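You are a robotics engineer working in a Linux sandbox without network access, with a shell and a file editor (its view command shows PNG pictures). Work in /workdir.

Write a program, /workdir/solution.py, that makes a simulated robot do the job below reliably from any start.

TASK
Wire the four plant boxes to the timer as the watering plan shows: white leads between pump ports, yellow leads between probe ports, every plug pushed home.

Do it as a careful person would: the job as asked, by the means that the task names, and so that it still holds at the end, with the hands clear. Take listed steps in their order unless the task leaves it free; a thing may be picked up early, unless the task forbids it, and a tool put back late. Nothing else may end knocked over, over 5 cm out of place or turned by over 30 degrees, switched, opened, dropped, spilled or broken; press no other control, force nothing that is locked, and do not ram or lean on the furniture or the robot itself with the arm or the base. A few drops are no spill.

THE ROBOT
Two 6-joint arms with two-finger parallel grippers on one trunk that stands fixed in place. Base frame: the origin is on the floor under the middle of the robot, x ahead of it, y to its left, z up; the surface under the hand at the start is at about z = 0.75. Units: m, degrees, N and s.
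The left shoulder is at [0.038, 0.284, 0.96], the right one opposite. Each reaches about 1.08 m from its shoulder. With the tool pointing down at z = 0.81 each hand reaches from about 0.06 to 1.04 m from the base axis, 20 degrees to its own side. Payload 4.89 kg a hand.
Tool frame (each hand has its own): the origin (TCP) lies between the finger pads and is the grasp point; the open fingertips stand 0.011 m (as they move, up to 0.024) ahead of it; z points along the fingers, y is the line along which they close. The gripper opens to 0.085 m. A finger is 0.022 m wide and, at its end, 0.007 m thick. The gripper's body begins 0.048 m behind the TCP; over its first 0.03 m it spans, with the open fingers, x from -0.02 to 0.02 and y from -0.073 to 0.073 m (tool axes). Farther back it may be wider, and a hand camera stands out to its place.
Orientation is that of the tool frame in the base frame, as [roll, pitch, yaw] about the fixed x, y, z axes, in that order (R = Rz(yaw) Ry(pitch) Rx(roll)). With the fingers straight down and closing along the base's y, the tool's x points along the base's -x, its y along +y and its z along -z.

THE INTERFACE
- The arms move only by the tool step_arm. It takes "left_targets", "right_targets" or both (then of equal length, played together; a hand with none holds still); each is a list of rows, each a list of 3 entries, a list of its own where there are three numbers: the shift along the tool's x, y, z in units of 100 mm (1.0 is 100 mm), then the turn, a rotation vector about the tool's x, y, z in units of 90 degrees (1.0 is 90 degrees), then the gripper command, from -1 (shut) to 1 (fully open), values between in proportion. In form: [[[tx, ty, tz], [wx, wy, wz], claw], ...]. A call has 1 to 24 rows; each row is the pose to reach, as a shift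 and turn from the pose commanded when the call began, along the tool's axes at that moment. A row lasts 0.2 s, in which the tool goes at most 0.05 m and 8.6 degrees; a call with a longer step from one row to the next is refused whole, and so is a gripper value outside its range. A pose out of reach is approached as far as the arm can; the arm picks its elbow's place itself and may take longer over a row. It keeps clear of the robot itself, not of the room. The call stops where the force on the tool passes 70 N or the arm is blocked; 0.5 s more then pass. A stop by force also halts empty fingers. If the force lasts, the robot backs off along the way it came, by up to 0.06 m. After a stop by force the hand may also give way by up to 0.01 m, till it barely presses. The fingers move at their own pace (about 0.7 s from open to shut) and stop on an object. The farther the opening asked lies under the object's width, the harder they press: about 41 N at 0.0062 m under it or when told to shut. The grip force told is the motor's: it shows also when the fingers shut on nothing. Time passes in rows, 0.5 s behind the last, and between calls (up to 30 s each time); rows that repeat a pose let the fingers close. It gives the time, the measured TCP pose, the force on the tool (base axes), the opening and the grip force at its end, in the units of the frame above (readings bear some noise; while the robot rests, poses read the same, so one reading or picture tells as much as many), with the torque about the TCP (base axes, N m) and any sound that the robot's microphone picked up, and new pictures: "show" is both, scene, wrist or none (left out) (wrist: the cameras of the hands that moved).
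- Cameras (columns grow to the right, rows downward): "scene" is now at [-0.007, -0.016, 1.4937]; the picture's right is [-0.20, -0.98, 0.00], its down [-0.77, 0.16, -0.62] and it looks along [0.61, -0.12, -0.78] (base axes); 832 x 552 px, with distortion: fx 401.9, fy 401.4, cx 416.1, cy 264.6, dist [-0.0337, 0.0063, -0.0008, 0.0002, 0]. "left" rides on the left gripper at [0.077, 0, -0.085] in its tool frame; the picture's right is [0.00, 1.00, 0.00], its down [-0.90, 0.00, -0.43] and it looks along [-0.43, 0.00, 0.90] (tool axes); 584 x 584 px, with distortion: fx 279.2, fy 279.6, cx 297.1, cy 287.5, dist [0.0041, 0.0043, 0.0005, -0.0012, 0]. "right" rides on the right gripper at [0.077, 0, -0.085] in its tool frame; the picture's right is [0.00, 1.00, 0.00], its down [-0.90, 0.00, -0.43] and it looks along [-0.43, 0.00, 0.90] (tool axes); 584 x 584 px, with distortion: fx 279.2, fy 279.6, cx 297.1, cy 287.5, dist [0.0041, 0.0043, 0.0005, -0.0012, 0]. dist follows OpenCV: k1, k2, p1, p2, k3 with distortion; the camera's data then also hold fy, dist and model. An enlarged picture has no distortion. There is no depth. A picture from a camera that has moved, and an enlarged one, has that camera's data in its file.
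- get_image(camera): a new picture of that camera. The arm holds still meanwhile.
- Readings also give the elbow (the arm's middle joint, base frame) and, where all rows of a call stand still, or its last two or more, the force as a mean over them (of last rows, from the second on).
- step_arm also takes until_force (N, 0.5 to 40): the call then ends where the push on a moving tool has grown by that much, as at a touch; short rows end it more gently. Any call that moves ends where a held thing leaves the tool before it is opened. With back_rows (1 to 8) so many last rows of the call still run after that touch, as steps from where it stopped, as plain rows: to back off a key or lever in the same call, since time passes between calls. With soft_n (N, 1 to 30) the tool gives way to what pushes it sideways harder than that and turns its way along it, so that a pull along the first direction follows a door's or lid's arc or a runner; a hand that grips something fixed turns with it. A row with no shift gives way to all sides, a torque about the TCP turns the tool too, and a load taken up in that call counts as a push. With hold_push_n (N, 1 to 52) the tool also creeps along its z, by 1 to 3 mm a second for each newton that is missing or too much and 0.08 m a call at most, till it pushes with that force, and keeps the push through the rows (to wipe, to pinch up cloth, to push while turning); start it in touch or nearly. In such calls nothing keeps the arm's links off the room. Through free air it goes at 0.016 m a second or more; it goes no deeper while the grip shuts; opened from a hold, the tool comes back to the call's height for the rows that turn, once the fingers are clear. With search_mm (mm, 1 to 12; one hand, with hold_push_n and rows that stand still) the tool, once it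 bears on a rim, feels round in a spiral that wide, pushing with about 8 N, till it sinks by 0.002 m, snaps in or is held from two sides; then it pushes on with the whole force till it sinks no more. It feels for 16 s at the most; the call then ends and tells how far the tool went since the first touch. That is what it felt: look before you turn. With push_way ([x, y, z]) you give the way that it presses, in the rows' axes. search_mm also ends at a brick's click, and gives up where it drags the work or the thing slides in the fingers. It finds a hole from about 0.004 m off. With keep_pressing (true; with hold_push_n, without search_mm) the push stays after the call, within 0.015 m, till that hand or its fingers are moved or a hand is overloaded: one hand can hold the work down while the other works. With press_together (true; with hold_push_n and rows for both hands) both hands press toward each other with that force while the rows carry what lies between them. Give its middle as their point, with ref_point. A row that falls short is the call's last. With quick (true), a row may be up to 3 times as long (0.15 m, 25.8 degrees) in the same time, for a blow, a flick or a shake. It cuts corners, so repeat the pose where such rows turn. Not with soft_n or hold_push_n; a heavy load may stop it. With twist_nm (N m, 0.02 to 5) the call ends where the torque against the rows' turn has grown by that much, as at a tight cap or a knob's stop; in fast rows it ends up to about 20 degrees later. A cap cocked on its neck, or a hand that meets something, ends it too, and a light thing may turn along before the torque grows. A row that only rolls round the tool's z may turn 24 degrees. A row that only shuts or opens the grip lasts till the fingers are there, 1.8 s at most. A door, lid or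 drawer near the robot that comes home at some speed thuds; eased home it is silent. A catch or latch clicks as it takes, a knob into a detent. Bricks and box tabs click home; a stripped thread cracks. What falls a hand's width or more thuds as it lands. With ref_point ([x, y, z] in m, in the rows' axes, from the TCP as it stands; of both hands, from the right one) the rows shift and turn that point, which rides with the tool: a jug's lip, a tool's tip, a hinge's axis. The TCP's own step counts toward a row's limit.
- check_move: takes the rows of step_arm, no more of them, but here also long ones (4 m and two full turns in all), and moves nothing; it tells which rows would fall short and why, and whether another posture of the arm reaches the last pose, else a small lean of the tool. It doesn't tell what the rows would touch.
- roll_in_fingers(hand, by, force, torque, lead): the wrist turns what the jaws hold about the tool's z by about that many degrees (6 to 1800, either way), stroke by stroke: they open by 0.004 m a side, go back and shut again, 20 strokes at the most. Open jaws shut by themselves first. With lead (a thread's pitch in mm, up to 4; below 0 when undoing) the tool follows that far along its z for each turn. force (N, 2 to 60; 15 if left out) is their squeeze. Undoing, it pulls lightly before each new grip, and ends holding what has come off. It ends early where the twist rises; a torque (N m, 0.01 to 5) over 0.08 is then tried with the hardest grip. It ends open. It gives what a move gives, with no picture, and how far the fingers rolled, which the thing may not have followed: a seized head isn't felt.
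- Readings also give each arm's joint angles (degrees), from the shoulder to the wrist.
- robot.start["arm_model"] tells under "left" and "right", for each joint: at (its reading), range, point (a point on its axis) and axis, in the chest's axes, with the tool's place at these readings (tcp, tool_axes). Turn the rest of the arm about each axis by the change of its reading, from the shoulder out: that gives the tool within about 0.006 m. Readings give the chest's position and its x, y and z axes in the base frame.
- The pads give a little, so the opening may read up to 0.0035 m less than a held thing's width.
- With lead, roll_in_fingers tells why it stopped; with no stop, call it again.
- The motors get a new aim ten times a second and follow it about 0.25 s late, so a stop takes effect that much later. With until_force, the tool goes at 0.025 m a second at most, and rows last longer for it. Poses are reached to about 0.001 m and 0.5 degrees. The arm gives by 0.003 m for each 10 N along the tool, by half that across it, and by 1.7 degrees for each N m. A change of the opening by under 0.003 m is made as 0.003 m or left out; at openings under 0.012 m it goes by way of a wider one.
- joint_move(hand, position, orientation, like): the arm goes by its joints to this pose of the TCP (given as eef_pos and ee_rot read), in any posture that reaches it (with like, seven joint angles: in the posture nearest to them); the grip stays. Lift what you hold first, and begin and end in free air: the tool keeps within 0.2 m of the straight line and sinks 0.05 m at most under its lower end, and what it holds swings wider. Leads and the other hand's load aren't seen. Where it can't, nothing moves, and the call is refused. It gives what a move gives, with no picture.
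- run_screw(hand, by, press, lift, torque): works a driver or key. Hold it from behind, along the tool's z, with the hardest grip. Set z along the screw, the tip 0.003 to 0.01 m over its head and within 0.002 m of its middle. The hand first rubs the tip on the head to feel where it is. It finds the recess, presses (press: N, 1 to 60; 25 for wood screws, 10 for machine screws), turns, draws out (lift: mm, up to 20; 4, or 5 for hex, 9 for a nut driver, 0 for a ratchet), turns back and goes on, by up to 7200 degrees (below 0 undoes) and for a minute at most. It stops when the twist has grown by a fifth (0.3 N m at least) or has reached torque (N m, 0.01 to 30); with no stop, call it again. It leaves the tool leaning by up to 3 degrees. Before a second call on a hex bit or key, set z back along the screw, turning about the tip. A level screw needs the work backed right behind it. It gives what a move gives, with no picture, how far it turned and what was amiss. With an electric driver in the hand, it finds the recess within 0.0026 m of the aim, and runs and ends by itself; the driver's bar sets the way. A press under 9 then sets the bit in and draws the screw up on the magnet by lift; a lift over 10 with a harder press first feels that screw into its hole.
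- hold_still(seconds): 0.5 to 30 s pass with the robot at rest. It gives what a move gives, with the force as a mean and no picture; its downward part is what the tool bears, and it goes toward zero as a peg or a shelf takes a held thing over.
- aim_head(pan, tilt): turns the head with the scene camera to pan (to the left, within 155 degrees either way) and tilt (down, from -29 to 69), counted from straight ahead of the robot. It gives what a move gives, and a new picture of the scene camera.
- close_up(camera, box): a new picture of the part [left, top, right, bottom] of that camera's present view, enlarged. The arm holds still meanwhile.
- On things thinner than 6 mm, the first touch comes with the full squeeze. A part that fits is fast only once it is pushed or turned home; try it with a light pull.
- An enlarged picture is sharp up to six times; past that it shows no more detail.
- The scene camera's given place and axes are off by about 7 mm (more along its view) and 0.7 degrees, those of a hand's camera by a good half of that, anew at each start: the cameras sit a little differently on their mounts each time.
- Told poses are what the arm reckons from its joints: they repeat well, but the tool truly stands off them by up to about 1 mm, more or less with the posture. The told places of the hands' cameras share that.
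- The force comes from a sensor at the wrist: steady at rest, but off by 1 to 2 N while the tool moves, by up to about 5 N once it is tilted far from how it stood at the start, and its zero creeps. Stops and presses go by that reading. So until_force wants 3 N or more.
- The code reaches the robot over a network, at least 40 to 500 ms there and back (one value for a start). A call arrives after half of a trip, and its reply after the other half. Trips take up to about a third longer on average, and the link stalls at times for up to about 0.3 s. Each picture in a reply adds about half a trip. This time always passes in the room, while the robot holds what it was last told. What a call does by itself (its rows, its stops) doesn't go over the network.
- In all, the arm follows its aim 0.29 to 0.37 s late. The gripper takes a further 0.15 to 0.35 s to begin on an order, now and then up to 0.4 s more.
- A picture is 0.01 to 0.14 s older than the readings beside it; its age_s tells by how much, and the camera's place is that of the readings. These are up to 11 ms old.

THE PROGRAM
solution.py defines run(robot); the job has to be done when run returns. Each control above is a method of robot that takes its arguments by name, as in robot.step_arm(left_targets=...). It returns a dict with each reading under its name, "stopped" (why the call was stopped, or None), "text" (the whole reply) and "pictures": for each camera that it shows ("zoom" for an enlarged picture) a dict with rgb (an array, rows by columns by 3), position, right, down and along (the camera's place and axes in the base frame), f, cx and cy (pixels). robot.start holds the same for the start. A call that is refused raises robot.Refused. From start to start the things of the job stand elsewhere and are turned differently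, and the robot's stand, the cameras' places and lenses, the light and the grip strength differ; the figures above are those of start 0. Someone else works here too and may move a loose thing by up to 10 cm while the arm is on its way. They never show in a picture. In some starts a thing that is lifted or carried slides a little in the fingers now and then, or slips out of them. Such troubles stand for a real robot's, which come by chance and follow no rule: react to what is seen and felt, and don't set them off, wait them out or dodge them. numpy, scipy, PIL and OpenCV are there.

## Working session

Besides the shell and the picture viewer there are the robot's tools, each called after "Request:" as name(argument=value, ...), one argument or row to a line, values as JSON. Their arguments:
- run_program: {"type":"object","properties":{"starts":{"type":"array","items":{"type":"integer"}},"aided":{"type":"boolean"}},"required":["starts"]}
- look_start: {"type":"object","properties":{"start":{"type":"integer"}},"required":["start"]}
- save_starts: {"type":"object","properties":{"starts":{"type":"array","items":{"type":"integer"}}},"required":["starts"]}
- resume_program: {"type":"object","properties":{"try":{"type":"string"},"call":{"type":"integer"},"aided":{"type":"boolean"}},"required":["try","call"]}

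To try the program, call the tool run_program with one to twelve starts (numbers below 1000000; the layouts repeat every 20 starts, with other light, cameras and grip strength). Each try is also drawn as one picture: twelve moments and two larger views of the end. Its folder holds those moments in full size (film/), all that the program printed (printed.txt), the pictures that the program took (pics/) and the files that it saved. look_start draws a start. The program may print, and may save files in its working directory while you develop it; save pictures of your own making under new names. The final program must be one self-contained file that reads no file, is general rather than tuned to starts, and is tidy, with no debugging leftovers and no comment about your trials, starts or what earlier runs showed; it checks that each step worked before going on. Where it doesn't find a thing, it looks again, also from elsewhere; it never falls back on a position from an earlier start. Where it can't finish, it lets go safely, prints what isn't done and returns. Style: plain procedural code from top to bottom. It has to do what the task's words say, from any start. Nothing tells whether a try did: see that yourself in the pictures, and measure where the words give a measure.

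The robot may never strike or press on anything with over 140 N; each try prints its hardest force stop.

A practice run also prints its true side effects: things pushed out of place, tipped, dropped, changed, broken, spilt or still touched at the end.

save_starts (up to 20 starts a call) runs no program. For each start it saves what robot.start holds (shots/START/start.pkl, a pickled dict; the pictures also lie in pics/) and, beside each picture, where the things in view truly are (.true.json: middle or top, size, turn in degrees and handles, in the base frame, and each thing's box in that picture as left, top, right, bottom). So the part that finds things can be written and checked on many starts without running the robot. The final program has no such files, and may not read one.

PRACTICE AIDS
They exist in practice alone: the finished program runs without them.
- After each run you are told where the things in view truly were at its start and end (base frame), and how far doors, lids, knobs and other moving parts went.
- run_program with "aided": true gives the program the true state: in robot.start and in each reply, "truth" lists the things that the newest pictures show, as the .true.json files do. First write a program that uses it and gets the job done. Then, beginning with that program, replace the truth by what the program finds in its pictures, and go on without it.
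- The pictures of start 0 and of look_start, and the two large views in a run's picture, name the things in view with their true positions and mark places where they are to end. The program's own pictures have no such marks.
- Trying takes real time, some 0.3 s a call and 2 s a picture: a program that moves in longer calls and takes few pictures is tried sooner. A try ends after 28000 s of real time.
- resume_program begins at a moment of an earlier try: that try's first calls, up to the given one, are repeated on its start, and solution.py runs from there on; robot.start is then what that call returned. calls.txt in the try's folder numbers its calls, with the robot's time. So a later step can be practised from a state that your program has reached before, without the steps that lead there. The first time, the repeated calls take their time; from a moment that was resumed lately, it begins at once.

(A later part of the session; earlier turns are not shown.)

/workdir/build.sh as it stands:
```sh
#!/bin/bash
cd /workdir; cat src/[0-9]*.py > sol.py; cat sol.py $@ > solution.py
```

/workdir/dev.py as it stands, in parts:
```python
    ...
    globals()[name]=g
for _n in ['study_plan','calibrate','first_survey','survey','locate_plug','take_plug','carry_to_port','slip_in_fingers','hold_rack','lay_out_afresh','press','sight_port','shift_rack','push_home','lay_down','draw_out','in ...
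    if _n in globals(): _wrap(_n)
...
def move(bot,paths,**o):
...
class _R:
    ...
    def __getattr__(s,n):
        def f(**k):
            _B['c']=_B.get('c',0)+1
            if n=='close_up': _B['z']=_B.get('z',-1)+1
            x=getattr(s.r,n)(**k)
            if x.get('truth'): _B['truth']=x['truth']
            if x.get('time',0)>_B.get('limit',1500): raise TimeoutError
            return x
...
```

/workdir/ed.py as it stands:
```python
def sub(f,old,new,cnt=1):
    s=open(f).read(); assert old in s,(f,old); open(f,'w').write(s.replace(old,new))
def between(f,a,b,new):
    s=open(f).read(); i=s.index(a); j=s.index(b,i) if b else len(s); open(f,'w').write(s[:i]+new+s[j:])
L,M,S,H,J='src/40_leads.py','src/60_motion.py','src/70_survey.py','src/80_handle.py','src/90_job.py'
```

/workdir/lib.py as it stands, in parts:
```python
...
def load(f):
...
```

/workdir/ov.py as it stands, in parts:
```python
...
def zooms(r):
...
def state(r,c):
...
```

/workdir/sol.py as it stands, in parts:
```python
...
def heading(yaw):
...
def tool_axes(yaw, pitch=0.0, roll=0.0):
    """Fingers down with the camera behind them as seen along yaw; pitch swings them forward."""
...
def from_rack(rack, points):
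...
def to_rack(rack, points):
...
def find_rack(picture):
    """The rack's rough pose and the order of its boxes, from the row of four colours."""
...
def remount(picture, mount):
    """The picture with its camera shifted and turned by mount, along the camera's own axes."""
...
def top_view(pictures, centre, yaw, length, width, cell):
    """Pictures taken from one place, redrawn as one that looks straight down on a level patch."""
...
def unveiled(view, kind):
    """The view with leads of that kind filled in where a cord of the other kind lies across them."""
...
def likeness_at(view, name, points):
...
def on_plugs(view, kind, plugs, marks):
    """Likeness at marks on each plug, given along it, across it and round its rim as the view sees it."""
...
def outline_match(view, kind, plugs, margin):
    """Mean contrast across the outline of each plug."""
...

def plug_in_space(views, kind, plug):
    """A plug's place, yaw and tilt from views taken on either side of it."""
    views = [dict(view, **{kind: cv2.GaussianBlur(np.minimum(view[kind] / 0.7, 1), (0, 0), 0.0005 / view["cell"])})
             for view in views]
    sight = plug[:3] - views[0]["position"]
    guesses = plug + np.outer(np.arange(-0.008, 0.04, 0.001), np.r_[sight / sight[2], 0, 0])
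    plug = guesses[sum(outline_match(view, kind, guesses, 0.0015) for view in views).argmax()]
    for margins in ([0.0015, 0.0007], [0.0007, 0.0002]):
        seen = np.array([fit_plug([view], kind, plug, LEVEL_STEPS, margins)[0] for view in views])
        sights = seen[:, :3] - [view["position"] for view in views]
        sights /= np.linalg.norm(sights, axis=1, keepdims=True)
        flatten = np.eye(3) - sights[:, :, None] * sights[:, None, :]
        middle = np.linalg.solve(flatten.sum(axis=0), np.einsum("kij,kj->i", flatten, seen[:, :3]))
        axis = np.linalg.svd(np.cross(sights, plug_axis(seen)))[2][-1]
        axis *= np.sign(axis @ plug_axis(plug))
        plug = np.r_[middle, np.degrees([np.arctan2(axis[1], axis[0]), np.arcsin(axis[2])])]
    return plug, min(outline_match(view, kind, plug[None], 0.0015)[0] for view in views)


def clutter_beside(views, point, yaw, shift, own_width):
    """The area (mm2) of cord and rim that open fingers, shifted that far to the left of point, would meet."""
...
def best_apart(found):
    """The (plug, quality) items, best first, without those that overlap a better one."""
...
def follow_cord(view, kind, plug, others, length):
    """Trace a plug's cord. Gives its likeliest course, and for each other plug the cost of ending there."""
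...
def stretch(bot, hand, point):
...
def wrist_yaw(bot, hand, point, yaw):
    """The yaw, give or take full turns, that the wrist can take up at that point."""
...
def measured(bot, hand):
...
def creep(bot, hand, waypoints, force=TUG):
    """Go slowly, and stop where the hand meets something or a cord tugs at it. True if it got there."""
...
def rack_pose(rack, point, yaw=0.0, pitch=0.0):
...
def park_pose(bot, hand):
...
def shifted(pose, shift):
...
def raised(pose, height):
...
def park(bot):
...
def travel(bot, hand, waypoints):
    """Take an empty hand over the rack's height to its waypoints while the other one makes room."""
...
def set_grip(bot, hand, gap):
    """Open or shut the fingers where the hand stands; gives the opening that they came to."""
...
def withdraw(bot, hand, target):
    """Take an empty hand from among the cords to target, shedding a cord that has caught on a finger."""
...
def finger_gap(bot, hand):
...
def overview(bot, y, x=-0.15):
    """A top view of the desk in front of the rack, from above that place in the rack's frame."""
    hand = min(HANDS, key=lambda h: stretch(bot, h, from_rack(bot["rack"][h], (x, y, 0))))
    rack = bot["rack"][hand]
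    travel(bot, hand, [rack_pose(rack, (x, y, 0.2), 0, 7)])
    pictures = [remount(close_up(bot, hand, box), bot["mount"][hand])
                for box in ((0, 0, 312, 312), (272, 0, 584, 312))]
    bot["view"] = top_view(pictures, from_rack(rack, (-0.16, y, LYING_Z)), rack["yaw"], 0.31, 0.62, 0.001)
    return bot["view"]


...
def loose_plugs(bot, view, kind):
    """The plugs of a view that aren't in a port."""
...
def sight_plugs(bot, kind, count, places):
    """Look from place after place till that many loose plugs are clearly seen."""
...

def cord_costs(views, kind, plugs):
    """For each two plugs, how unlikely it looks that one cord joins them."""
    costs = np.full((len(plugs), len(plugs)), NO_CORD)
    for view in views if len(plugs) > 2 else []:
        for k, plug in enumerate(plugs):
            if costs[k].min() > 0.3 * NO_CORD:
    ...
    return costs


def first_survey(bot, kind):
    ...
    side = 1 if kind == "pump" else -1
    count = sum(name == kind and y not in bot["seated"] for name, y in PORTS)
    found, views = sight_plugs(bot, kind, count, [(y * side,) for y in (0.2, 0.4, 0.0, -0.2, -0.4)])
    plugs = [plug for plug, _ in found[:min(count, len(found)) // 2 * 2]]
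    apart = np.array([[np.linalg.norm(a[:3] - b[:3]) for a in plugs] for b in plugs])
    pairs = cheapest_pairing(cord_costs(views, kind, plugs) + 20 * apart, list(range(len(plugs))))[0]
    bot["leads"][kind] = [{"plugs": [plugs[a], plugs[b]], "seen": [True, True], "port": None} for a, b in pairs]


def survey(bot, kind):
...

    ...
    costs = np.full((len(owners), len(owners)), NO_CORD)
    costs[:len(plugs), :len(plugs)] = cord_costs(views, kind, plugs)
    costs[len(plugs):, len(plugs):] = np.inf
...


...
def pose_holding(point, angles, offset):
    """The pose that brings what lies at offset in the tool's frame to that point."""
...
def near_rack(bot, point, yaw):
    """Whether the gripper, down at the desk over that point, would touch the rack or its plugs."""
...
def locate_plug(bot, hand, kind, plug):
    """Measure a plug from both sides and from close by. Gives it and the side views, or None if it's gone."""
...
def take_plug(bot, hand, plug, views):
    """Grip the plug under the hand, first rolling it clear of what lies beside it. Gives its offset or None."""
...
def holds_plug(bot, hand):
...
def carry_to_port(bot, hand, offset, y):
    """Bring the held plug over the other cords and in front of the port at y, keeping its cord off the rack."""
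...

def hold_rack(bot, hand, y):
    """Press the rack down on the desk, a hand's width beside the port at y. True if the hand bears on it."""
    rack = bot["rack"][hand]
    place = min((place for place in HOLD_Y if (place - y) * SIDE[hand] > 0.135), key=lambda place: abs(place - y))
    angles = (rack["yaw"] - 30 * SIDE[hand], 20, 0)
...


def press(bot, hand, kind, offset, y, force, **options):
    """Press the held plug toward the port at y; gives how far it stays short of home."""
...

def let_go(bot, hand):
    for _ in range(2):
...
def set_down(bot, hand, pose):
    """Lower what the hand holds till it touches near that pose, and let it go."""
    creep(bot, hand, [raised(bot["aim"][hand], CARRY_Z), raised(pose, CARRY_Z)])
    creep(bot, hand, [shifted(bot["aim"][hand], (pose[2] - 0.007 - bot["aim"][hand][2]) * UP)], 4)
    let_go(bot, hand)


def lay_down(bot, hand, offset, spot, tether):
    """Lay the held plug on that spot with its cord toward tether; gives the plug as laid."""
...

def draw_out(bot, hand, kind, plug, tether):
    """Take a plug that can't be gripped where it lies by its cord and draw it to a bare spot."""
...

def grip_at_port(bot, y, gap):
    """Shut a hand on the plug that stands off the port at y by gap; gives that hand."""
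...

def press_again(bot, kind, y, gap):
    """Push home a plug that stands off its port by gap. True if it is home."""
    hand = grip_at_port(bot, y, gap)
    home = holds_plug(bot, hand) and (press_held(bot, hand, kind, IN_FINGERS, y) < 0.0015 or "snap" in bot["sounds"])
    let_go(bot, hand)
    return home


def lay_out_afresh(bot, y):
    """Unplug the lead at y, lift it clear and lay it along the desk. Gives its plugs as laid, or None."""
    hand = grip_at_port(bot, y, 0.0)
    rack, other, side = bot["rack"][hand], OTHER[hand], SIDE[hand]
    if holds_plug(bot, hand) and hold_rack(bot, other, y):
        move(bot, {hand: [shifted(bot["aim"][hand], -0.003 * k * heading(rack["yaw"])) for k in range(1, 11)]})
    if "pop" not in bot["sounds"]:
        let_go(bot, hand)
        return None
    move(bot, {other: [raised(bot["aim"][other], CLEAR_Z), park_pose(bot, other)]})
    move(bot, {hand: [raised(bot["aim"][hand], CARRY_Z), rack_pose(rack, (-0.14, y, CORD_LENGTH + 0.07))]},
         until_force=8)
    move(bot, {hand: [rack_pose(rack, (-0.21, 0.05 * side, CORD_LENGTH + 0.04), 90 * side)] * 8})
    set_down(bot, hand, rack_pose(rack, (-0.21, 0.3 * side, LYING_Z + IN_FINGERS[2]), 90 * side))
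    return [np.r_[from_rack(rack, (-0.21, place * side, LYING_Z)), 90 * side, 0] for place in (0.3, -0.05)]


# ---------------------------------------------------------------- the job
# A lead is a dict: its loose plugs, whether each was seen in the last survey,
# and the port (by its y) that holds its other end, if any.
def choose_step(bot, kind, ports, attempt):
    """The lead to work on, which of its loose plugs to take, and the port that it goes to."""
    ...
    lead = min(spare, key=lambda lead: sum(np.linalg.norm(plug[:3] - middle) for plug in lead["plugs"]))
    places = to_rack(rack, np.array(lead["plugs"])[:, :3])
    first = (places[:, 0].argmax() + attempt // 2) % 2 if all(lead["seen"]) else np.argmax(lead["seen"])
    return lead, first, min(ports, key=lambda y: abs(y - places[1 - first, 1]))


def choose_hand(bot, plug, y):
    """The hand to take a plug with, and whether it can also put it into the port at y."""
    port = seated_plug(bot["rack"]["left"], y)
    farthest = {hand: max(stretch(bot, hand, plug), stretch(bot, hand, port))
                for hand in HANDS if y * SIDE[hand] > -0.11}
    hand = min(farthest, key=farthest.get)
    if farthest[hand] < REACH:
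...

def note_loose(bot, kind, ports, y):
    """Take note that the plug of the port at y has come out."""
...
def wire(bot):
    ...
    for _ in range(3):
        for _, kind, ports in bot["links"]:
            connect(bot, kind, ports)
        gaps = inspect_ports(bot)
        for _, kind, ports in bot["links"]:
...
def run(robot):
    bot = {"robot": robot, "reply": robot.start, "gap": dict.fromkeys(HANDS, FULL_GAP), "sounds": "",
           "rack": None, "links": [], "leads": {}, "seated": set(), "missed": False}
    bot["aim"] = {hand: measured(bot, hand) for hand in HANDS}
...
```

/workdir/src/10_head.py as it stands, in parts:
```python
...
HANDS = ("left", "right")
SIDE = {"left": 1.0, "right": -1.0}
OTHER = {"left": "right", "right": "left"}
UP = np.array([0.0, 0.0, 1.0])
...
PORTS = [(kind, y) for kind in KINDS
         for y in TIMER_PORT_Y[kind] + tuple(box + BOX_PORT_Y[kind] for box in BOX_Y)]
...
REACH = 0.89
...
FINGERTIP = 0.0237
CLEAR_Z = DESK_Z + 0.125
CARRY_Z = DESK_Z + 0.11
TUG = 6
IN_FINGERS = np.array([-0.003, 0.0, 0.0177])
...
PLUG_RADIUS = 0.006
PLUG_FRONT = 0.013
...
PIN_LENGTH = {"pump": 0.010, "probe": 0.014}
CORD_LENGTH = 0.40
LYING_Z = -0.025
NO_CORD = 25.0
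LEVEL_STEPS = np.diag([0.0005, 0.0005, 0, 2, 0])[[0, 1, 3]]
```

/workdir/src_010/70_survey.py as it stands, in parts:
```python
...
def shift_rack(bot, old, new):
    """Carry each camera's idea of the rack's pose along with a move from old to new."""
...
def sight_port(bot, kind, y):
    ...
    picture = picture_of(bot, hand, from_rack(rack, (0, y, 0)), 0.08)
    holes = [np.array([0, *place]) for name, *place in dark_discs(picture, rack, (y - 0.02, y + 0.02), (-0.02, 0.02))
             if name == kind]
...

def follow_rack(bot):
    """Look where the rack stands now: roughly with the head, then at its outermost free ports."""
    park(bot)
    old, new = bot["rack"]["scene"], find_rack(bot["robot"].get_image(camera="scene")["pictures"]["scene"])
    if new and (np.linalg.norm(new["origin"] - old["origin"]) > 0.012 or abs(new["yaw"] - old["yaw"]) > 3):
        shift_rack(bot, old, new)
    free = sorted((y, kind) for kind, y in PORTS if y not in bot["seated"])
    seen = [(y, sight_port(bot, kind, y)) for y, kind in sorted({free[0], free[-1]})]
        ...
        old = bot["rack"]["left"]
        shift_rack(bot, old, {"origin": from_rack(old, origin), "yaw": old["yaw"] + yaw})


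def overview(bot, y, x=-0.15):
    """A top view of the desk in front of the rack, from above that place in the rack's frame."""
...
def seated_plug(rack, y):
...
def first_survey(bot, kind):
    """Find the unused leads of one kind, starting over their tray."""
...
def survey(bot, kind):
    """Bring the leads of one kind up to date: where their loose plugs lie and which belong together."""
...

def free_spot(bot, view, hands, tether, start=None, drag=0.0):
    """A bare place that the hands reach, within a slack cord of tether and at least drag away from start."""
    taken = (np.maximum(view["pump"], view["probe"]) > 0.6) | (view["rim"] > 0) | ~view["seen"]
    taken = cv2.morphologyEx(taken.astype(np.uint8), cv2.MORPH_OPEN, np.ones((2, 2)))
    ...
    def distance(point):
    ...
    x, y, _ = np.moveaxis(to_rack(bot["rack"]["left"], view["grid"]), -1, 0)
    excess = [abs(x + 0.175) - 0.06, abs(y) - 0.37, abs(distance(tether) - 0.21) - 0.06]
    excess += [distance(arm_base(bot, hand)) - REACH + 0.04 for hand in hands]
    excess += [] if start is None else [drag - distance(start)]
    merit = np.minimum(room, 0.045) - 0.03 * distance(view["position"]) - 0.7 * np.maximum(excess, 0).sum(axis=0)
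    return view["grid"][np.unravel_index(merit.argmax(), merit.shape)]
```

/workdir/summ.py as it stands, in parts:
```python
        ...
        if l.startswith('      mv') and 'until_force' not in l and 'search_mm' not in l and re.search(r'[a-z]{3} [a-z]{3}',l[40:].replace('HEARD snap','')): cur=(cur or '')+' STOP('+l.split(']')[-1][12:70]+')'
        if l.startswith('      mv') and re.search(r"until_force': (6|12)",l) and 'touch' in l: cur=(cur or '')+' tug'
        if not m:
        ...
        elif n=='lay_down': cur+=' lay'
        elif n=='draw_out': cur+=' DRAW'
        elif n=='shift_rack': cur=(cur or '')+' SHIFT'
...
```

View /workdir/v/a.png

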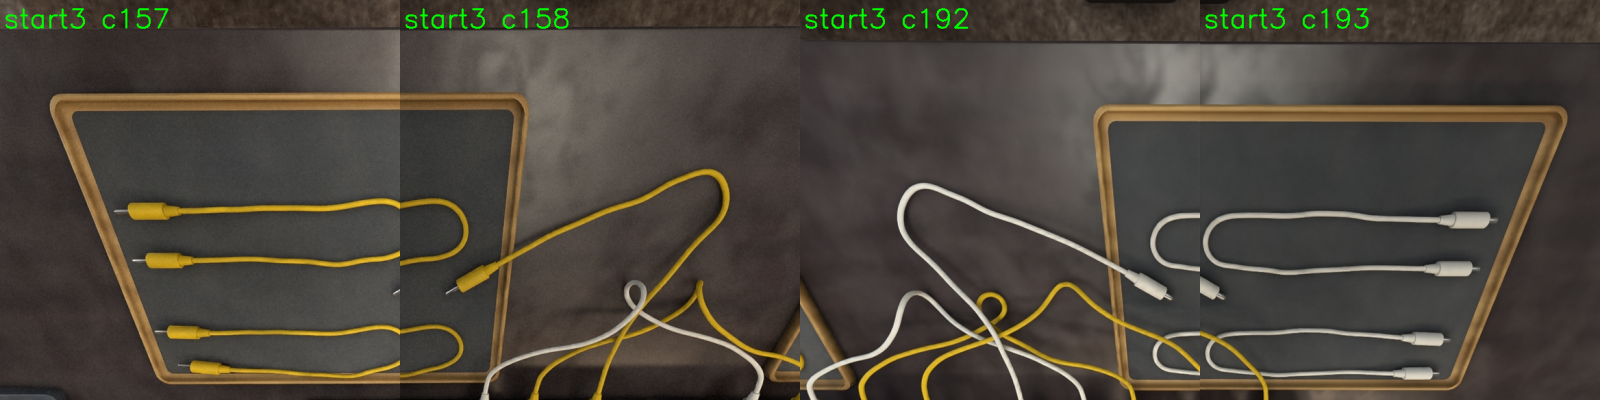

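```bash
cd /workdir && python3 - <<'EOF'
from ed import *
between(H,'def press(','def let_go','''def press(bot, hand, kind, offset, force, **options):
    """Press the held plug toward the rack; gives how far it stays short of home."""
    tip = (offset - [PLUG_FRONT + PIN_LENGTH[kind], 0, 0]).tolist()
    move(bot, {hand: [bot["aim"][hand]] * 5}, hold_push_n=force, push_way=[-1, 0, 0], ref_point=tip, **options)
    here = measured(bot, hand)
    return -PLUG_FRONT - to_rack(bot["rack"][hand], here[:3] + tool_axes(*here[3:]) @ offset)[0]


def grip_neck(bot, hand, offset):
    """Grip a plug whose pin is in a port anew, behind its shoulder, where it can't slide. Gives its offset."""
    for back in (0.023, 0.007):
        set_grip(bot, hand, 2 * PLUG_RADIUS + 0.004)
        move(bot, {hand: [shifted(bot["aim"][hand], -back * heading(bot["rack"][hand]["yaw"]))]})
        offset = offset - [back, 0, 0]
        if set_grip(bot, hand, 0.0) < 2 * PLUG_RADIUS - 0.002:
            break
    return offset


def press_held(bot, hand, kind, offset):
    """Press harder and harder till the plug snaps, while the other hand holds the rack; then ease off."""
    other = OTHER[hand]
    for force in (25, 32, 39, 46, 52) if hold_rack(bot, other, measured(bot, hand)[:3]) else (22,):
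        if force > 25 and holds_plug(bot, hand):
            press(bot, hand, kind, offset, 2)
            offset = grip_neck(bot, hand, offset)
        if press(bot, hand, kind, offset, force) < -0.012 or "snap" in bot["sounds"]:
            break
    short = press(bot, hand, kind, offset, 2)
    move(bot, {other: [raised(bot["aim"][other], CLEAR_Z + 0.01)]})
    return short


def push_home(bot, hand, kind, offset, y):
    """Feel the held plug into the port at y and press till it snaps. True if it is home."""
    rack = bot["rack"][hand]
    inward = heading(rack["yaw"])
    home = pose_holding(seated_plug(rack, y)[:3], (rack["yaw"], 0, 0), offset)
    ready = shifted(home, -(PIN_LENGTH[kind] + 0.005) * inward)
    bot["sounds"], bot["doubt"] = "", True
    if creep(bot, hand, [shifted(ready, 0.044 * UP - 0.004 * inward), ready], 2 * TUG) and holds_plug(bot, hand):
        # The rack stands loose and gives way most easily at its ends, so a harder push needs the other hand.
        short = press(bot, hand, kind, offset, 25 - 48 * abs(y), search_mm=5)
        if "snap" not in bot["sounds"] and short < PIN_LENGTH[kind] - 0.004 and holds_plug(bot, hand):
            short = press_held(bot, hand, kind, offset)
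        if "snap" in bot["sounds"]:
            bot["doubt"] = abs(short) > 0.005
            return True
    creep(bot, hand, [shifted(measured(bot, hand), -(PIN_LENGTH[kind] + 0.015) * inward)], 2 * TUG)
    return False


''')
sub(H,'''def hold_rack(bot, hand, y):
    """Press the rack down on the desk, a hand's width beside the port at y. True if the hand bears on it."""
    rack = bot["rack"][hand]
''','''def hold_rack(bot, hand, beside):
    """Press the rack down on the desk, a hand's width beside that point. True if the hand bears on it."""
    rack = bot["rack"][hand]
    y = to_rack(rack, beside)[1]
''')
sub(H,'(place - y) * SIDE[hand] > 0.135)','(place - y) * SIDE[hand] > 0.133)')
between(H,'def draw_out','def grip_at_port','''def take_by_cord(bot, hand, kind, plug):
    """Grip the cord close behind a plug that can't be gripped where it lies. Gives the plug's offset or None."""
    view = unveiled(overview(bot, to_rack(bot["rack"][hand], plug[:3])[1], -0.12), kind)
    course = follow_cord(view, kind, plug, [], 0.13)[0]
    best_cost, best = np.inf, None
    for k in range(2, len(course) - 8):
        way = course[k - 1] - course[k + 1]
        yaw = wrist_yaw(bot, hand, course[k], np.degrees(np.arctan2(way[1], way[0])))
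        cost = clutter_beside([view], course[k], yaw, 0.0, 0.005) + 6 * k
        if cost < best_cost and likeness_at(view, kind, course[k - 1:k + 2]).min() > 0.4 \\
                and not near_rack(bot, course[k], yaw) and stretch(bot, hand, course[k]) < REACH:
            best_cost, best = cost, (course[k], (yaw, 0, 0))
    if best is None:
        return None
    pose = pose_holding(*best, FINGERTIP * UP)
    travel(bot, hand, [raised(pose, CLEAR_Z)])
    creep(bot, hand, [shifted(pose, -0.008 * UP)], 4)
    move(bot, {hand: [shifted(bot["aim"][hand], -0.0015 * UP)]})
    if 0.001 < set_grip(bot, hand, 0.0) < 0.007:
        return np.array([-np.linalg.norm(best[0] - plug[:3]), 0.0, FINGERTIP])
    return None


''')
sub(H,'press_held(bot, hand, kind, IN_FINGERS, y) <','press_held(bot, hand, kind, IN_FINGERS) <')
sub(H,'hold_rack(bot, other, y):\n        move','hold_rack(bot, other, bot["aim"][hand][:3]):\n        move')
between(J,'    places = to_rack','def choose_hand','''    places = to_rack(rack, np.array(lead["plugs"])[:, :3])
    # The plug that lies more in the open waits. The other one goes to the farther port if it points
    # that way and the cord is long enough, since a cord that is drawn out doesn't curl round its mate.
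    first = (abs(places[:, 0] - OPEN_X).argmax() + attempt // 3) % 2 if all(lead["seen"]) else np.argmax(lead["seen"])
    x, y, _ = places[1 - first]
    near, far = sorted(ports, key=lambda port: abs(port - y))
    points_there = heading(lead["plugs"][first][3] - rack["yaw"])[1] * (far - y) > 0
    return lead, first, far if points_there and np.hypot(x, far - y) < CORD_LENGTH else near


''')
between(J,'def plug_in','def note_loose','''def pick_up(bot, hand, kind, plug):
    """Take a plug: by its body, or by its cord where that has failed twice. Gives its offset or None."""
    if bot["misses"] >= 2 or near_rack(bot, plug[:3], plug[3]):
        bot["misses"] = 0
        return take_by_cord(bot, hand, kind, plug)
    located = locate_plug(bot, hand, kind, plug)
    offset = None if located is None else take_plug(bot, hand, *located)
    bot["misses"] = bot["misses"] + 1 if offset is None else 0
    return offset


def plug_in(bot, kind, lead, index, y):
    """One try to bring a plug of the lead home in the port at y; else it is laid on a bare spot."""
    plug = lead["plugs"][index]
    hand, direct = choose_hand(bot, plug, y)
    tether = (lead["plugs"][1 - index] if lead["port"] is None else seated_plug(bot["rack"][hand], lead["port"]))[:3]
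    view = overview(bot, 0.0)
    offset = pick_up(bot, hand, kind, plug)
    lead["handled"] = True
    if offset is not None:
        if direct and holds_plug(bot, hand) and carry_to_port(bot, hand, offset, y) \\
                and push_home(bot, hand, kind, offset, y):
            let_go(bot, hand)
            withdraw(bot, hand, rack_pose(bot["rack"][hand], (-0.08, y, 0.2)))
            return True
        if finger_gap(bot, hand) > 0.001:
            spot = free_spot(bot, view, [hand] if direct else HANDS, tether)
            lead["plugs"][index] = lay_down(bot, hand, offset, spot, tether)
    let_go(bot, hand)
    withdraw(bot, hand, park_pose(bot, hand))
    bot["doubt"] |= direct
    return False


def connect(bot, kind, ports):
    """Join two ports by one lead of that kind, trying each plug several times. False if the rack is lost."""
    attempt = 0
    for _ in range(16):
        if bot["seated"].issuperset(ports):
            break
        if bot["doubt"] and not follow_rack(bot):
            return False
        if bot["leads"].get(kind):
            survey(bot, kind)
        else:
            first_survey(bot, kind)
        step = choose_step(bot, kind, ports, attempt)
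        if step is None or attempt > 8:
            break
        lead, index, y = step
        attempt += 1
        if lead["port"] is not None and (attempt > 7 or not lead["seen"][index]):
            plugs = lay_out_afresh(bot, lead["port"])
            attempt = 0 if plugs else max(attempt, 8)
            if plugs:
                bot["seated"].discard(lead["port"])
                lead.update(plugs=plugs, port=None, handled=True)
        elif plug_in(bot, kind, lead, index, y):
            attempt = 0
            bot["seated"].add(y)
            lead["port"] = y
            del lead["plugs"][index]
            bot["leads"][kind] = [lead for lead in bot["leads"][kind] if lead["plugs"]]
    return True


''')
sub(J,'''        for _, kind, ports in bot["links"]:
            connect(bot, kind, ports)
''','''        if not all(connect(bot, kind, ports) for _, kind, ports in bot["links"]):
            return
''')
sub(J,'"missed": False','"misses": 0, "doubt": False')
sub('src/10_head.py','NO_CORD =','OPEN_X = -0.19\nNO_CORD =')
between(S,'def follow_rack','    free = sorted','''def follow_rack(bot):
    """Look where the rack stands now: with the head, then at its outermost free ports. False if it isn't seen."""
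    park(bot)
    old, new = bot["rack"]["scene"], find_rack(bot["robot"].get_image(camera="scene")["pictures"]["scene"])
    if new and (np.linalg.norm(new["origin"] - old["origin"]) > 0.018 or abs(new["yaw"] - old["yaw"]) > 4.5):
        shift_rack(bot, old, new)
''')
sub(S,'''"yaw": old["yaw"] + yaw})
''','''"yaw": old["yaw"] + yaw})
    bot["doubt"] = False
    return bool(new or seen)
''')
sub(S,'(y - 0.02, y + 0.02), (-0.02, 0.02))','(y - 0.024, y + 0.024), (-0.03, 0.03))')
between(S,'def free_spot','    taken = (np','''def free_spot(bot, view, hands, tether):
    """A bare place that the hands reach, as far from tether as leaves the cord a little slack."""
''')
sub(S,'excess = [abs(x + 0.175) - 0.06, abs(y) - 0.37, abs(distance(tether) - 0.21) - 0.06]','excess = [abs(x - OPEN_X) - 0.035, abs(distance(tether) - 0.31) - 0.03]')
sub(S,'    excess += [] if start is None else [drag - distance(start)]\n','')
sub('dev.py',"'draw_out','inspect_ports'","'take_by_cord','grip_neck','withdraw','follow_rack','inspect_ports'")
sub('dev.py',"_B.get('limit',1500)","_B.get('limit',2200)")
sub('summ.py',"elif n=='draw_out': cur+=' DRAW'","elif n=='take_by_cord': cur+=' CORD'+('-none' if r=='None' else '')\n        elif n=='grip_neck': cur=(cur or '')+' NECK'\n        elif n=='withdraw' and r!='True': cur=(cur or '')+' HOOKED'\n        elif n=='follow_rack': out.append('follow'+(cur or '')); cur=None")
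sub('summ.py',"cur=(cur or '')+' tug'","cur=(cur or '')+(' tug' if float(l.split('[')[1].split()[2])>0.8 else '')")
EOF
grep -n "def loose_plugs" -A8 src/70_survey.py; cat ov.py
```

```text
120:def loose_plugs(bot, view, kind):
121-    """The plugs of a view that aren't in a port."""
122-    seated = [project(view, seated_plug(bot["rack"]["left"], y)[:3]) for y in bot["seated"]]
123-    return [(plug, quality) for plug, quality in find_plugs(view, kind)
124-            if all(np.linalg.norm(project(view, plug[:3]) - pixel) * view["cell"] > 0.018 for pixel in seated)]
125-
126-
127-def sight_plugs(bot, kind, count, places):
128-    """Look from place after place till that many loose plugs are clearly seen."""
import sol,lib,pickle,cv2,glob,numpy as np,sys
from sol import *
def zooms(r):
    R='runs/'+r
    Z=sorted(glob.glob(R+'/pics/*zoom.png'),key=lambda f:int(f.split('/')[-1].split('_')[0]))
    C=[int(l.split()[0]) for l in open(R+'/calls.txt') if 'close_up' in l]
    return dict(zip(C,Z))
def state(r,c):
    f=[f for f in sorted(glob.glob(f'runs/{r}/state_*.pkl')) if int(f[-7:-4])<=c][-1]
    return pickle.load(open(f,'rb'))
def ovview(r,c):
    Z=zooms(r); st=state(r,c); ps=[lib.load(Z[c-1]),lib.load(Z[c])]
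    hand='left' if ps[0]['position'][1]>0 else 'right'
    rack=st['rack'][hand]; y=to_rack(rack,ps[0]['position'])[1]
    return top_view([remount(p,st['mount'][hand]) for p in ps],from_rack(rack,(-0.16,y,LYING_Z)),rack['yaw'],0.31,0.62,0.001),st
```

```bash
cd /workdir && python3 - <<'EOF'
from ed import *
sub(J,'    view = overview(bot, 0.0)\n','''    view = min(bot["views"] if direct else [overview(bot, 0.0)], key=lambda view: np.linalg.norm(view["position"] - plug[:3]))
''')
sub(S,'''    bot["view"] = top_view(pictures, from_rack(rack, (-0.16, y, LYING_Z)), rack["yaw"], 0.31, 0.62, 0.001)
    return bot["view"]''','''    return top_view(pictures, from_rack(rack, (-0.17, y, LYING_Z)), rack["yaw"], 0.33, 0.62, 0.001)''')
between(S,'def sight_plugs','def cord_costs','''def sight_plugs(bot, kind, count, places):
    """Look from place after place till that many loose plugs are clearly seen; the views are kept."""
    plugs, bot["views"] = [], []
    for place in places:
        bot["views"].append(overview(bot, *place))
        for view in (bot["views"][-1], unveiled(bot["views"][-1], kind)):
            plugs = best_apart(plugs + loose_plugs(bot, view, kind))
            if sum(quality > 0.5 for _, quality in plugs) >= count:
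                return plugs
    return plugs


''')
sub(S,'found, views = sight_plugs','found = sight_plugs')
sub(S,'cord_costs(views, kind, plugs) +','cord_costs(bot["views"], kind, plugs) +')
sub(S,'= cord_costs(views, kind, plugs)','= cord_costs(bot["views"], kind, plugs)')
between(H,'def press_again',None,'''def press_again(bot, kind, y, gap):
    """Push home a plug that stands off its port by gap."""
    hand = grip_at_port(bot, y, gap)
    if holds_plug(bot, hand):
        press_held(bot, hand, kind, IN_FINGERS)
    let_go(bot, hand)
    withdraw(bot, hand, park_pose(bot, hand))


def lay_out_afresh(bot, y):
    """Unplug the lead at y, lift it clear and lay it along the desk. Gives its plugs as laid, or None."""
    hand = grip_at_port(bot, y, 0.0)
    rack, other, side = bot["rack"][hand], OTHER[hand], SIDE[hand]
    if holds_plug(bot, hand) and hold_rack(bot, other, bot["aim"][hand][:3]):
        move(bot, {hand: [shifted(bot["aim"][hand], -0.003 * k * heading(rack["yaw"])) for k in range(1, 11)]})
    move(bot, {other: [raised(bot["aim"][other], CLEAR_Z), park_pose(bot, other)]})
    plugs = None
    if "pop" in bot["sounds"]:
        creep(bot, hand, [raised(bot["aim"][hand], CARRY_Z), rack_pose(rack, (-0.14, y, CORD_LENGTH + 0.07)),
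                          rack_pose(rack, (OPEN_X, 0.05 * side, CORD_LENGTH + 0.04), 90 * side)])
        set_down(bot, hand, rack_pose(rack, (OPEN_X, 0.3 * side, LYING_Z + IN_FINGERS[2]), 90 * side))
        plugs = [np.r_[from_rack(rack, (OPEN_X, place * side, LYING_Z)), 90 * side, 0] for place in (0.3, -0.05)]
    let_go(bot, hand)
    withdraw(bot, hand, park_pose(bot, hand))
    bot["doubt"] = True
    return plugs
''')
sub(H,'''(pose[2] - 0.007 - bot["aim"][hand][2]) * UP)], 4)
    let_go(bot, hand)
''','''(pose[2] - 0.007 - bot["aim"][hand][2]) * UP)], 4)
''')
sub(H,'"""Lower what the hand holds till it touches near that pose, and let it go."""','"""Carry what the hand holds toward that pose, as far as its cord allows, and lower it till it touches."""')
EOF
./build.sh; cat > t9.py <<'EOF'
from ov import *
import os
res={}
for R in sorted(glob.glob('runs/009_*')+glob.glob('runs/010_start2*')+['runs/010_start30','runs/010_start33']):
    r=R[5:]; import re
    m=re.search(r'c(\d+)  inspect_ports',open(R+'/printed.txt').read())
    if not m: continue
    c=int(m[1]); Z=zooms(r); st=state(r,c); out={k:[] for k in 'ab'}
    for k,(hand,middle) in enumerate((("left", 0.205), ("left", 0.06), ("right", -0.06), ("right", -0.205))):
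        rack=st['rack'][hand]; p=seated_plug(rack,middle)
        view=top_view([remount(lib.load(Z[c-6+2*k]),st['mount'][hand])],p[:3],p[3],0.15,0.15,0.0004)
        for kind,y in PORTS:
            if abs(y-middle)<0.06:
                offs = np.arange(-0.006, PIN_LENGTH[kind], 0.0005)
                plugs = seated_plug(rack, y) - np.outer(offs, np.r_[heading(rack["yaw"]), 0, 0])
                match = outline_match(view, kind, plugs, 0.0015)
                out['a'].append('%.1f'%(offs[match.argmax()]*1000))
                side=np.array([(a,s*w,0) for a in (1,2,3) for s in (-1,1) for w in (4.8,5.3)])/1000
                d=(on_plugs(view,kind,plugs,side-[0.013,0,0])-on_plugs(view,kind,plugs,side*[-1,1,1]-[0.013,0,0])).mean(axis=1)
                side=np.array([(a,s*2.7,0) for a in (1,2,3) for s in (-1,1)])/1000
                d=d+(on_plugs(view,kind,plugs,side-[0.023,0,0])-on_plugs(view,kind,plugs,side*[-1,1,1]-[0.023,0,0])).mean(axis=1)
                out['b'].append('%.1f'%(offs[d.argmax()]*1000)+('(%.2f)'%match.max() if match.max()<0.35 else ''))
    print(r,' '.join(out['b']))
EOF
python3 t9.py
```

```text
009_start0 -1.0 -1.0 -0.5 -0.5 -1.0 -1.0 -1.0 -1.0 -1.0 -1.0 -1.0 -1.0 -0.5 0.0 0.5 -0.5
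009_start11 0.0 -0.5 -0.5 0.0 0.0 -0.5 -0.5 0.0 -1.0 -1.0 -6.0(0.00) -0.5 0.5 -0.5 -0.5 -0.5
009_start12 -1.0 -1.0 -0.5 -1.0 -0.5 -0.5 0.0 -0.5 -0.5 -0.5 -0.5 -0.5 -0.5 -0.5 1.0 0.0
009_start4 -1.5 -1.0 -1.0 -1.0 0.0 -0.5 -0.5 -0.5 -0.5 -0.5 0.5 0.0 9.0 9.5(0.34) 13.5 -0.5
010_start21 -3.5 -3.0 -3.5 -3.0 -3.0 -3.0 -3.0 -3.0 -2.5 -2.5 -2.5 -2.0 4.0 0.5 -2.0 -1.5
010_start22 -1.5 -2.0 -1.0 -1.5 -1.5 -2.0 8.0 -2.0 -2.5 -2.5 -2.0 -2.0 -1.5 -1.5 -1.5 -1.5
010_start23 -0.5 0.0 0.0 -0.5 1.0 -0.5 0.0 -0.5 -1.0 -1.5 -1.0 -1.0 0.0 -0.5 -1.0 -1.0
010_start25 -2.5 -2.0 -2.0 -2.5 -3.0 -3.0 -3.0 -2.5 -2.0 -2.0 -1.5 -2.0 -1.0 -2.0 -1.5 -2.0
010_start26 0.0 0.5 -0.5 0.0 9.5 -1.0 -1.0 -1.0 -1.0 -1.0 -1.0 -1.0 -1.0 0.0 -0.5 -0.5
010_start27 -2.5 -3.0 -3.0 -2.5 4.0 -2.0 -2.0 -2.0 -3.0 -3.0 -3.0 -3.0 -2.5 -2.5 -1.5 -2.0
010_start28 -1.0 -1.5 -1.5 -1.5 -2.0 -1.5 -2.0 -1.5 -2.0 -2.0 -1.5 -1.5 -1.5 -0.5 -1.0 -1.0
010_start29 -3.0 -2.5 -2.5 -2.0 -2.5 -2.0 -2.5 -2.5 -0.5 8.0 -0.5 13.5 5.0 -1.0 0.0 -0.5
010_start30 0.0 0.0 0.0 -0.5 9.5(0.28) 2.0 9.5(0.24) 1.0 -0.5 -0.5 -0.5 -0.5 -0.5 -0.5 -0.5 -0.5
010_start33 -0.5 -1.0 -1.0 -1.0 -1.5 -1.5 -1.5 -1.0 -1.0 -1.0 -1.0 -1.0 -1.0 -1.0 -1.0 -1.0
```

```bash
cd /workdir && wc -l src/*.py && cat src/10_head.py src/90_job.py
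```

```text
   75 src/10_head.py
   52 src/20_geom.py
  153 src/30_rack.py
  223 src/40_leads.py
  157 src/60_motion.py
  201 src/70_survey.py
  237 src/80_handle.py
  158 src/90_job.py
 1256 total
"""Wire the four plant boxes to the timer as the watering plan shows.

The head camera finds the rack (timer and boxes) and reads the plan. Each hand
camera is then calibrated on the row of ports. Lead by lead, a hand finds a
plug, takes it from above, checks how it sits in the fingers and pushes it in
till it snaps home. At the end every port is inspected once more.

Units are metres, newtons and degrees. The rack frame has its origin in the
middle of the row of ports, x into the rack, y to the left and z up.
"""
import cv2
import numpy as np
from scipy import ndimage
from scipy.optimize import least_squares, linear_sum_assignment
from scipy.spatial.transform import Rotation

HANDS = ("left", "right")
SIDE = {"left": 1.0, "right": -1.0}
OTHER = {"left": "right", "right": "left"}
UP = np.array([0.0, 0.0, 1.0])

# The rack.
DESK_Z = 0.75
PORT_OVER_DESK = 0.036
TOP_OVER_PORT = 0.024
BOX_Y = (0.243, 0.168, -0.168, -0.243)
BOX_HUES = {"FERN": (42, 85), "LILY": (4, 17), "PILEA": (125, 160), "POTHOS": (92, 112)}
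KINDS = ("pump", "probe")
BOX_PORT_Y = {"pump": 0.016, "probe": -0.016}
TIMER_PORT_Y = {"pump": (0.105, 0.075, 0.045, 0.015), "probe": (-0.015, -0.045, -0.075, -0.105)}
HOLD_Y = (0.11, 0.055, 0.0, -0.055, -0.11) + BOX_Y
HOLE_RADIUS = {"pump": 0.0033, "probe": 0.0023}
PORTS = [(kind, y) for kind in KINDS
         for y in TIMER_PORT_Y[kind] + tuple(box + BOX_PORT_Y[kind] for box in BOX_Y)]

# The arms.
FULL_GAP = 0.085
WRIST_OFFSET = 0.133
WRIST_TURN = 171.0
REACH = 0.89
OPEN_GAP = 0.02
FINGERTIP = 0.0237
CLEAR_Z = DESK_Z + 0.125
CARRY_Z = DESK_Z + 0.11
TUG = 6
IN_FINGERS = np.array([-0.003, 0.0, 0.0177])

# The plan: where its board stands behind the rack, and its cells' spans right of a box's label.
PLAN_FOOT = (0.138, 0.0, 0.0)
PLAN_LEAN = 30.0
PLAN_CELLS = {"pump": (0.055, 0.195), "probe": (0.215, 0.345)}
DIGITS = (
    ".+##+.. .+###+. .+###+. ...+##.",
    "####+.. +##+##+ +#++##+ ...###.",
    "+.+#+.. +#...## ++...## ..+###.",
    "..+#+.. .....## ....+#+ ..#.##.",
    "..+#+.. ....##. ..+##+. .#+.##.",
    "..+#+.. ..+##+. ...+##. +#..##.",
    "..+#+.. .+##... .....## ##++##+",
    "..+#+.. +##.... ##...## #######",
    "++###+. ###++++ ###+##+ ....##.",
    "####### ####### .+###+. ....##.",
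)

# The leads. Lengths along a plug count from the middle of its body toward its pin.
PLUG_RADIUS = 0.006
PLUG_FRONT = 0.013
PLUG_TAIL = -0.023
PIN_LENGTH = {"pump": 0.010, "probe": 0.014}
CORD_LENGTH = 0.40
LYING_Z = -0.025
OPEN_X = -0.19
NO_CORD = 25.0
LEVEL_STEPS = np.diag([0.0005, 0.0005, 0, 2, 0])[[0, 1, 3]]



# ---------------------------------------------------------------- the job
# A lead is a dict: its loose plugs, whether each was seen in the last survey,
# and the port (by its y) that holds its other end, if any.

def choose_step(bot, kind, ports, attempt):
    """The lead to work on, which of its loose plugs to take, and the port that it goes to."""
    rack = bot["rack"]["left"]
    for lead in bot["leads"][kind]:
        if lead["port"] in ports:
            return lead, 0, ports[1 - ports.index(lead["port"])]
    spare = [lead for lead in bot["leads"][kind] if lead["port"] is None and any(lead["seen"])]
    if not spare:
        return None
    middle = from_rack(rack, (0, np.mean(ports), 0))
    lead = min(spare, key=lambda lead: sum(np.linalg.norm(plug[:3] - middle) for plug in lead["plugs"]))
    places = to_rack(rack, np.array(lead["plugs"])[:, :3])
    # The plug that lies more in the open waits. The other one goes to the farther port if it points
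    # that way and the cord is long enough, since a cord that is drawn out doesn't curl round its mate.
    first = (abs(places[:, 0] - OPEN_X).argmax() + attempt // 3) % 2 if all(lead["seen"]) else np.argmax(lead["seen"])
    x, y, _ = places[1 - first]
    near, far = sorted(ports, key=lambda port: abs(port - y))
    points_there = heading(lead["plugs"][first][3] - rack["yaw"])[1] * (far - y) > 0
    return lead, first, far if points_there and np.hypot(x, far - y) < CORD_LENGTH else near


def choose_hand(bot, plug, y):
    """The hand to take a plug with, and whether it can also put it into the port at y."""
    port = seated_plug(bot["rack"]["left"], y)
    farthest = {hand: max(stretch(bot, hand, plug), stretch(bot, hand, port))
                for hand in HANDS if y * SIDE[hand] > -0.11}
    hand = min(farthest, key=farthest.get)
    if farthest[hand] < REACH:
        return hand, True
    return min(HANDS, key=lambda hand: stretch(bot, hand, plug)), False


def pick_up(bot, hand, kind, plug):
    """Take a plug: by its body, or by its cord where that has failed twice. Gives its offset or None."""
    if bot["misses"] >= 2 or near_rack(bot, plug[:3], plug[3]):
        bot["misses"] = 0
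        return take_by_cord(bot, hand, kind, plug)
    located = locate_plug(bot, hand, kind, plug)
    offset = None if located is None else take_plug(bot, hand, *located)
    bot["misses"] = bot["misses"] + 1 if offset is None else 0
    return offset


def plug_in(bot, kind, lead, index, y):
    """One try to bring a plug of the lead home in the port at y; else it is laid on a bare spot."""
    plug = lead["plugs"][index]
    hand, direct = choose_hand(bot, plug, y)
    tether = (lead["plugs"][1 - index] if lead["port"] is None else seated_plug(bot["rack"][hand], lead["port"]))[:3]
    view = min(bot["views"] if direct else [overview(bot, 0.0)], key=lambda view: np.linalg.norm(view["position"] - plug[:3]))
    offset = pick_up(bot, hand, kind, plug)
    lead["handled"] = True
    if offset is not None:
        if direct and holds_plug(bot, hand) and carry_to_port(bot, hand, offset, y) \
                and push_home(bot, hand, kind, offset, y):
            let_go(bot, hand)
            withdraw(bot, hand, rack_pose(bot["rack"][hand], (-0.08, y, 0.2)))
            return True
        if finger_gap(bot, hand) > 0.001:
            spot = free_spot(bot, view, [hand] if direct else HANDS, tether)
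            lead["plugs"][index] = lay_down(bot, hand, offset, spot, tether)
    let_go(bot, hand)
    withdraw(bot, hand, park_pose(bot, hand))
    bot["doubt"] |= direct
    return False


def connect(bot, kind, ports):
    """Join two ports by one lead of that kind, trying each plug several times. False if the rack is lost."""
    attempt = 0
    for _ in range(16):
        if bot["seated"].issuperset(ports):
            break
        if bot["doubt"] and not follow_rack(bot):
            return False
        if bot["leads"].get(kind):
            survey(bot, kind)
        else:
            first_survey(bot, kind)
        step = choose_step(bot, kind, ports, attempt)
        if step is None or attempt > 8:
            break
        lead, index, y = step
        attempt += 1
        if lead["port"] is not None and (attempt > 7 or not lead["seen"][index]):
            plugs = lay_out_afresh(bot, lead["port"])
            attempt = 0 if plugs else max(attempt, 8)
            if plugs:
                bot["seated"].discard(lead["port"])
                lead.update(plugs=plugs, port=None, handled=True)
        elif plug_in(bot, kind, lead, index, y):
            attempt = 0
            bot["seated"].add(y)
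            lead["port"] = y
            del lead["plugs"][index]
            bot["leads"][kind] = [lead for lead in bot["leads"][kind] if lead["plugs"]]
    return True


def note_loose(bot, kind, ports, y):
    """Take note that the plug of the port at y has come out."""
    bot["seated"].discard(y)
    lead = next((lead for lead in bot["leads"][kind] if lead["port"] == y), None)
    if lead is None:
        lead = {"plugs": []}
        bot["leads"][kind].append(lead)
    lead["plugs"].append(np.r_[from_rack(bot["rack"]["left"], (-0.06, y, LYING_Z)), 0, 0])
    lead.update(port=next((port for port in ports if port in bot["seated"]), None), handled=True)


def wire(bot):
    """Read the plan and make its links, going over them again where the inspection finds fault."""
    rough, plan = study_plan(bot)
    if plan is None or not calibrate(bot, rough):
        return
    links = [(name, kind, (box + BOX_PORT_Y[kind], TIMER_PORT_Y[kind][plan[name, kind] - 1]))
             for name, box in zip(rough["boxes"], BOX_Y) for kind in KINDS]
    # Leads that cross the rack's middle go first, inner boxes before outer ones,
    # so that no slack comes to lie on plugs that are still waiting.
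    bot["links"] = sorted(links, key=lambda link: (link[2][0] * link[2][1] > 0, abs(link[2][0])))
    bot["gap"] = dict.fromkeys(HANDS, OPEN_GAP)
    for _ in range(3):
        if not all(connect(bot, kind, ports) for _, kind, ports in bot["links"]):
            return
        gaps = inspect_ports(bot)
        for _, kind, ports in bot["links"]:
            for y in bot["seated"].intersection(ports):
                if gaps[y] is None or gaps[y] > 0.003 and not press_again(bot, kind, y, gaps[y]):
                    note_loose(bot, kind, ports, y)
        if len(bot["seated"]) == len(PORTS):
            return


def run(robot):
    bot = {"robot": robot, "reply": robot.start, "gap": dict.fromkeys(HANDS, FULL_GAP), "sounds": "",
           "rack": None, "links": [], "leads": {}, "seated": set(), "misses": 0, "doubt": False}
    bot["aim"] = {hand: measured(bot, hand) for hand in HANDS}
    try:
        wire(bot)
    except robot.Refused as refusal:
        print("Stopped, as the robot refused a call:", refusal)
    for hand in HANDS:
        if bot["gap"][hand] < OPEN_GAP:
            move(bot, {hand: [shifted(bot["aim"][hand], -0.06 * UP)]}, until_force=4)
            let_go(bot, hand)
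    park(bot)
    missing = [f"the {kind} lead of {name}" for name, kind, ports in bot["links"] if not bot["seated"].issuperset(ports)]
    if not bot["links"]:
        print("Not done: no lead is plugged in, as the rack, its ports or its plan weren't seen.")
    elif missing:
        print("Not done:", ", ".join(missing) + ".")
    else:
        print("All eight leads are plugged in as the plan shows.")
```

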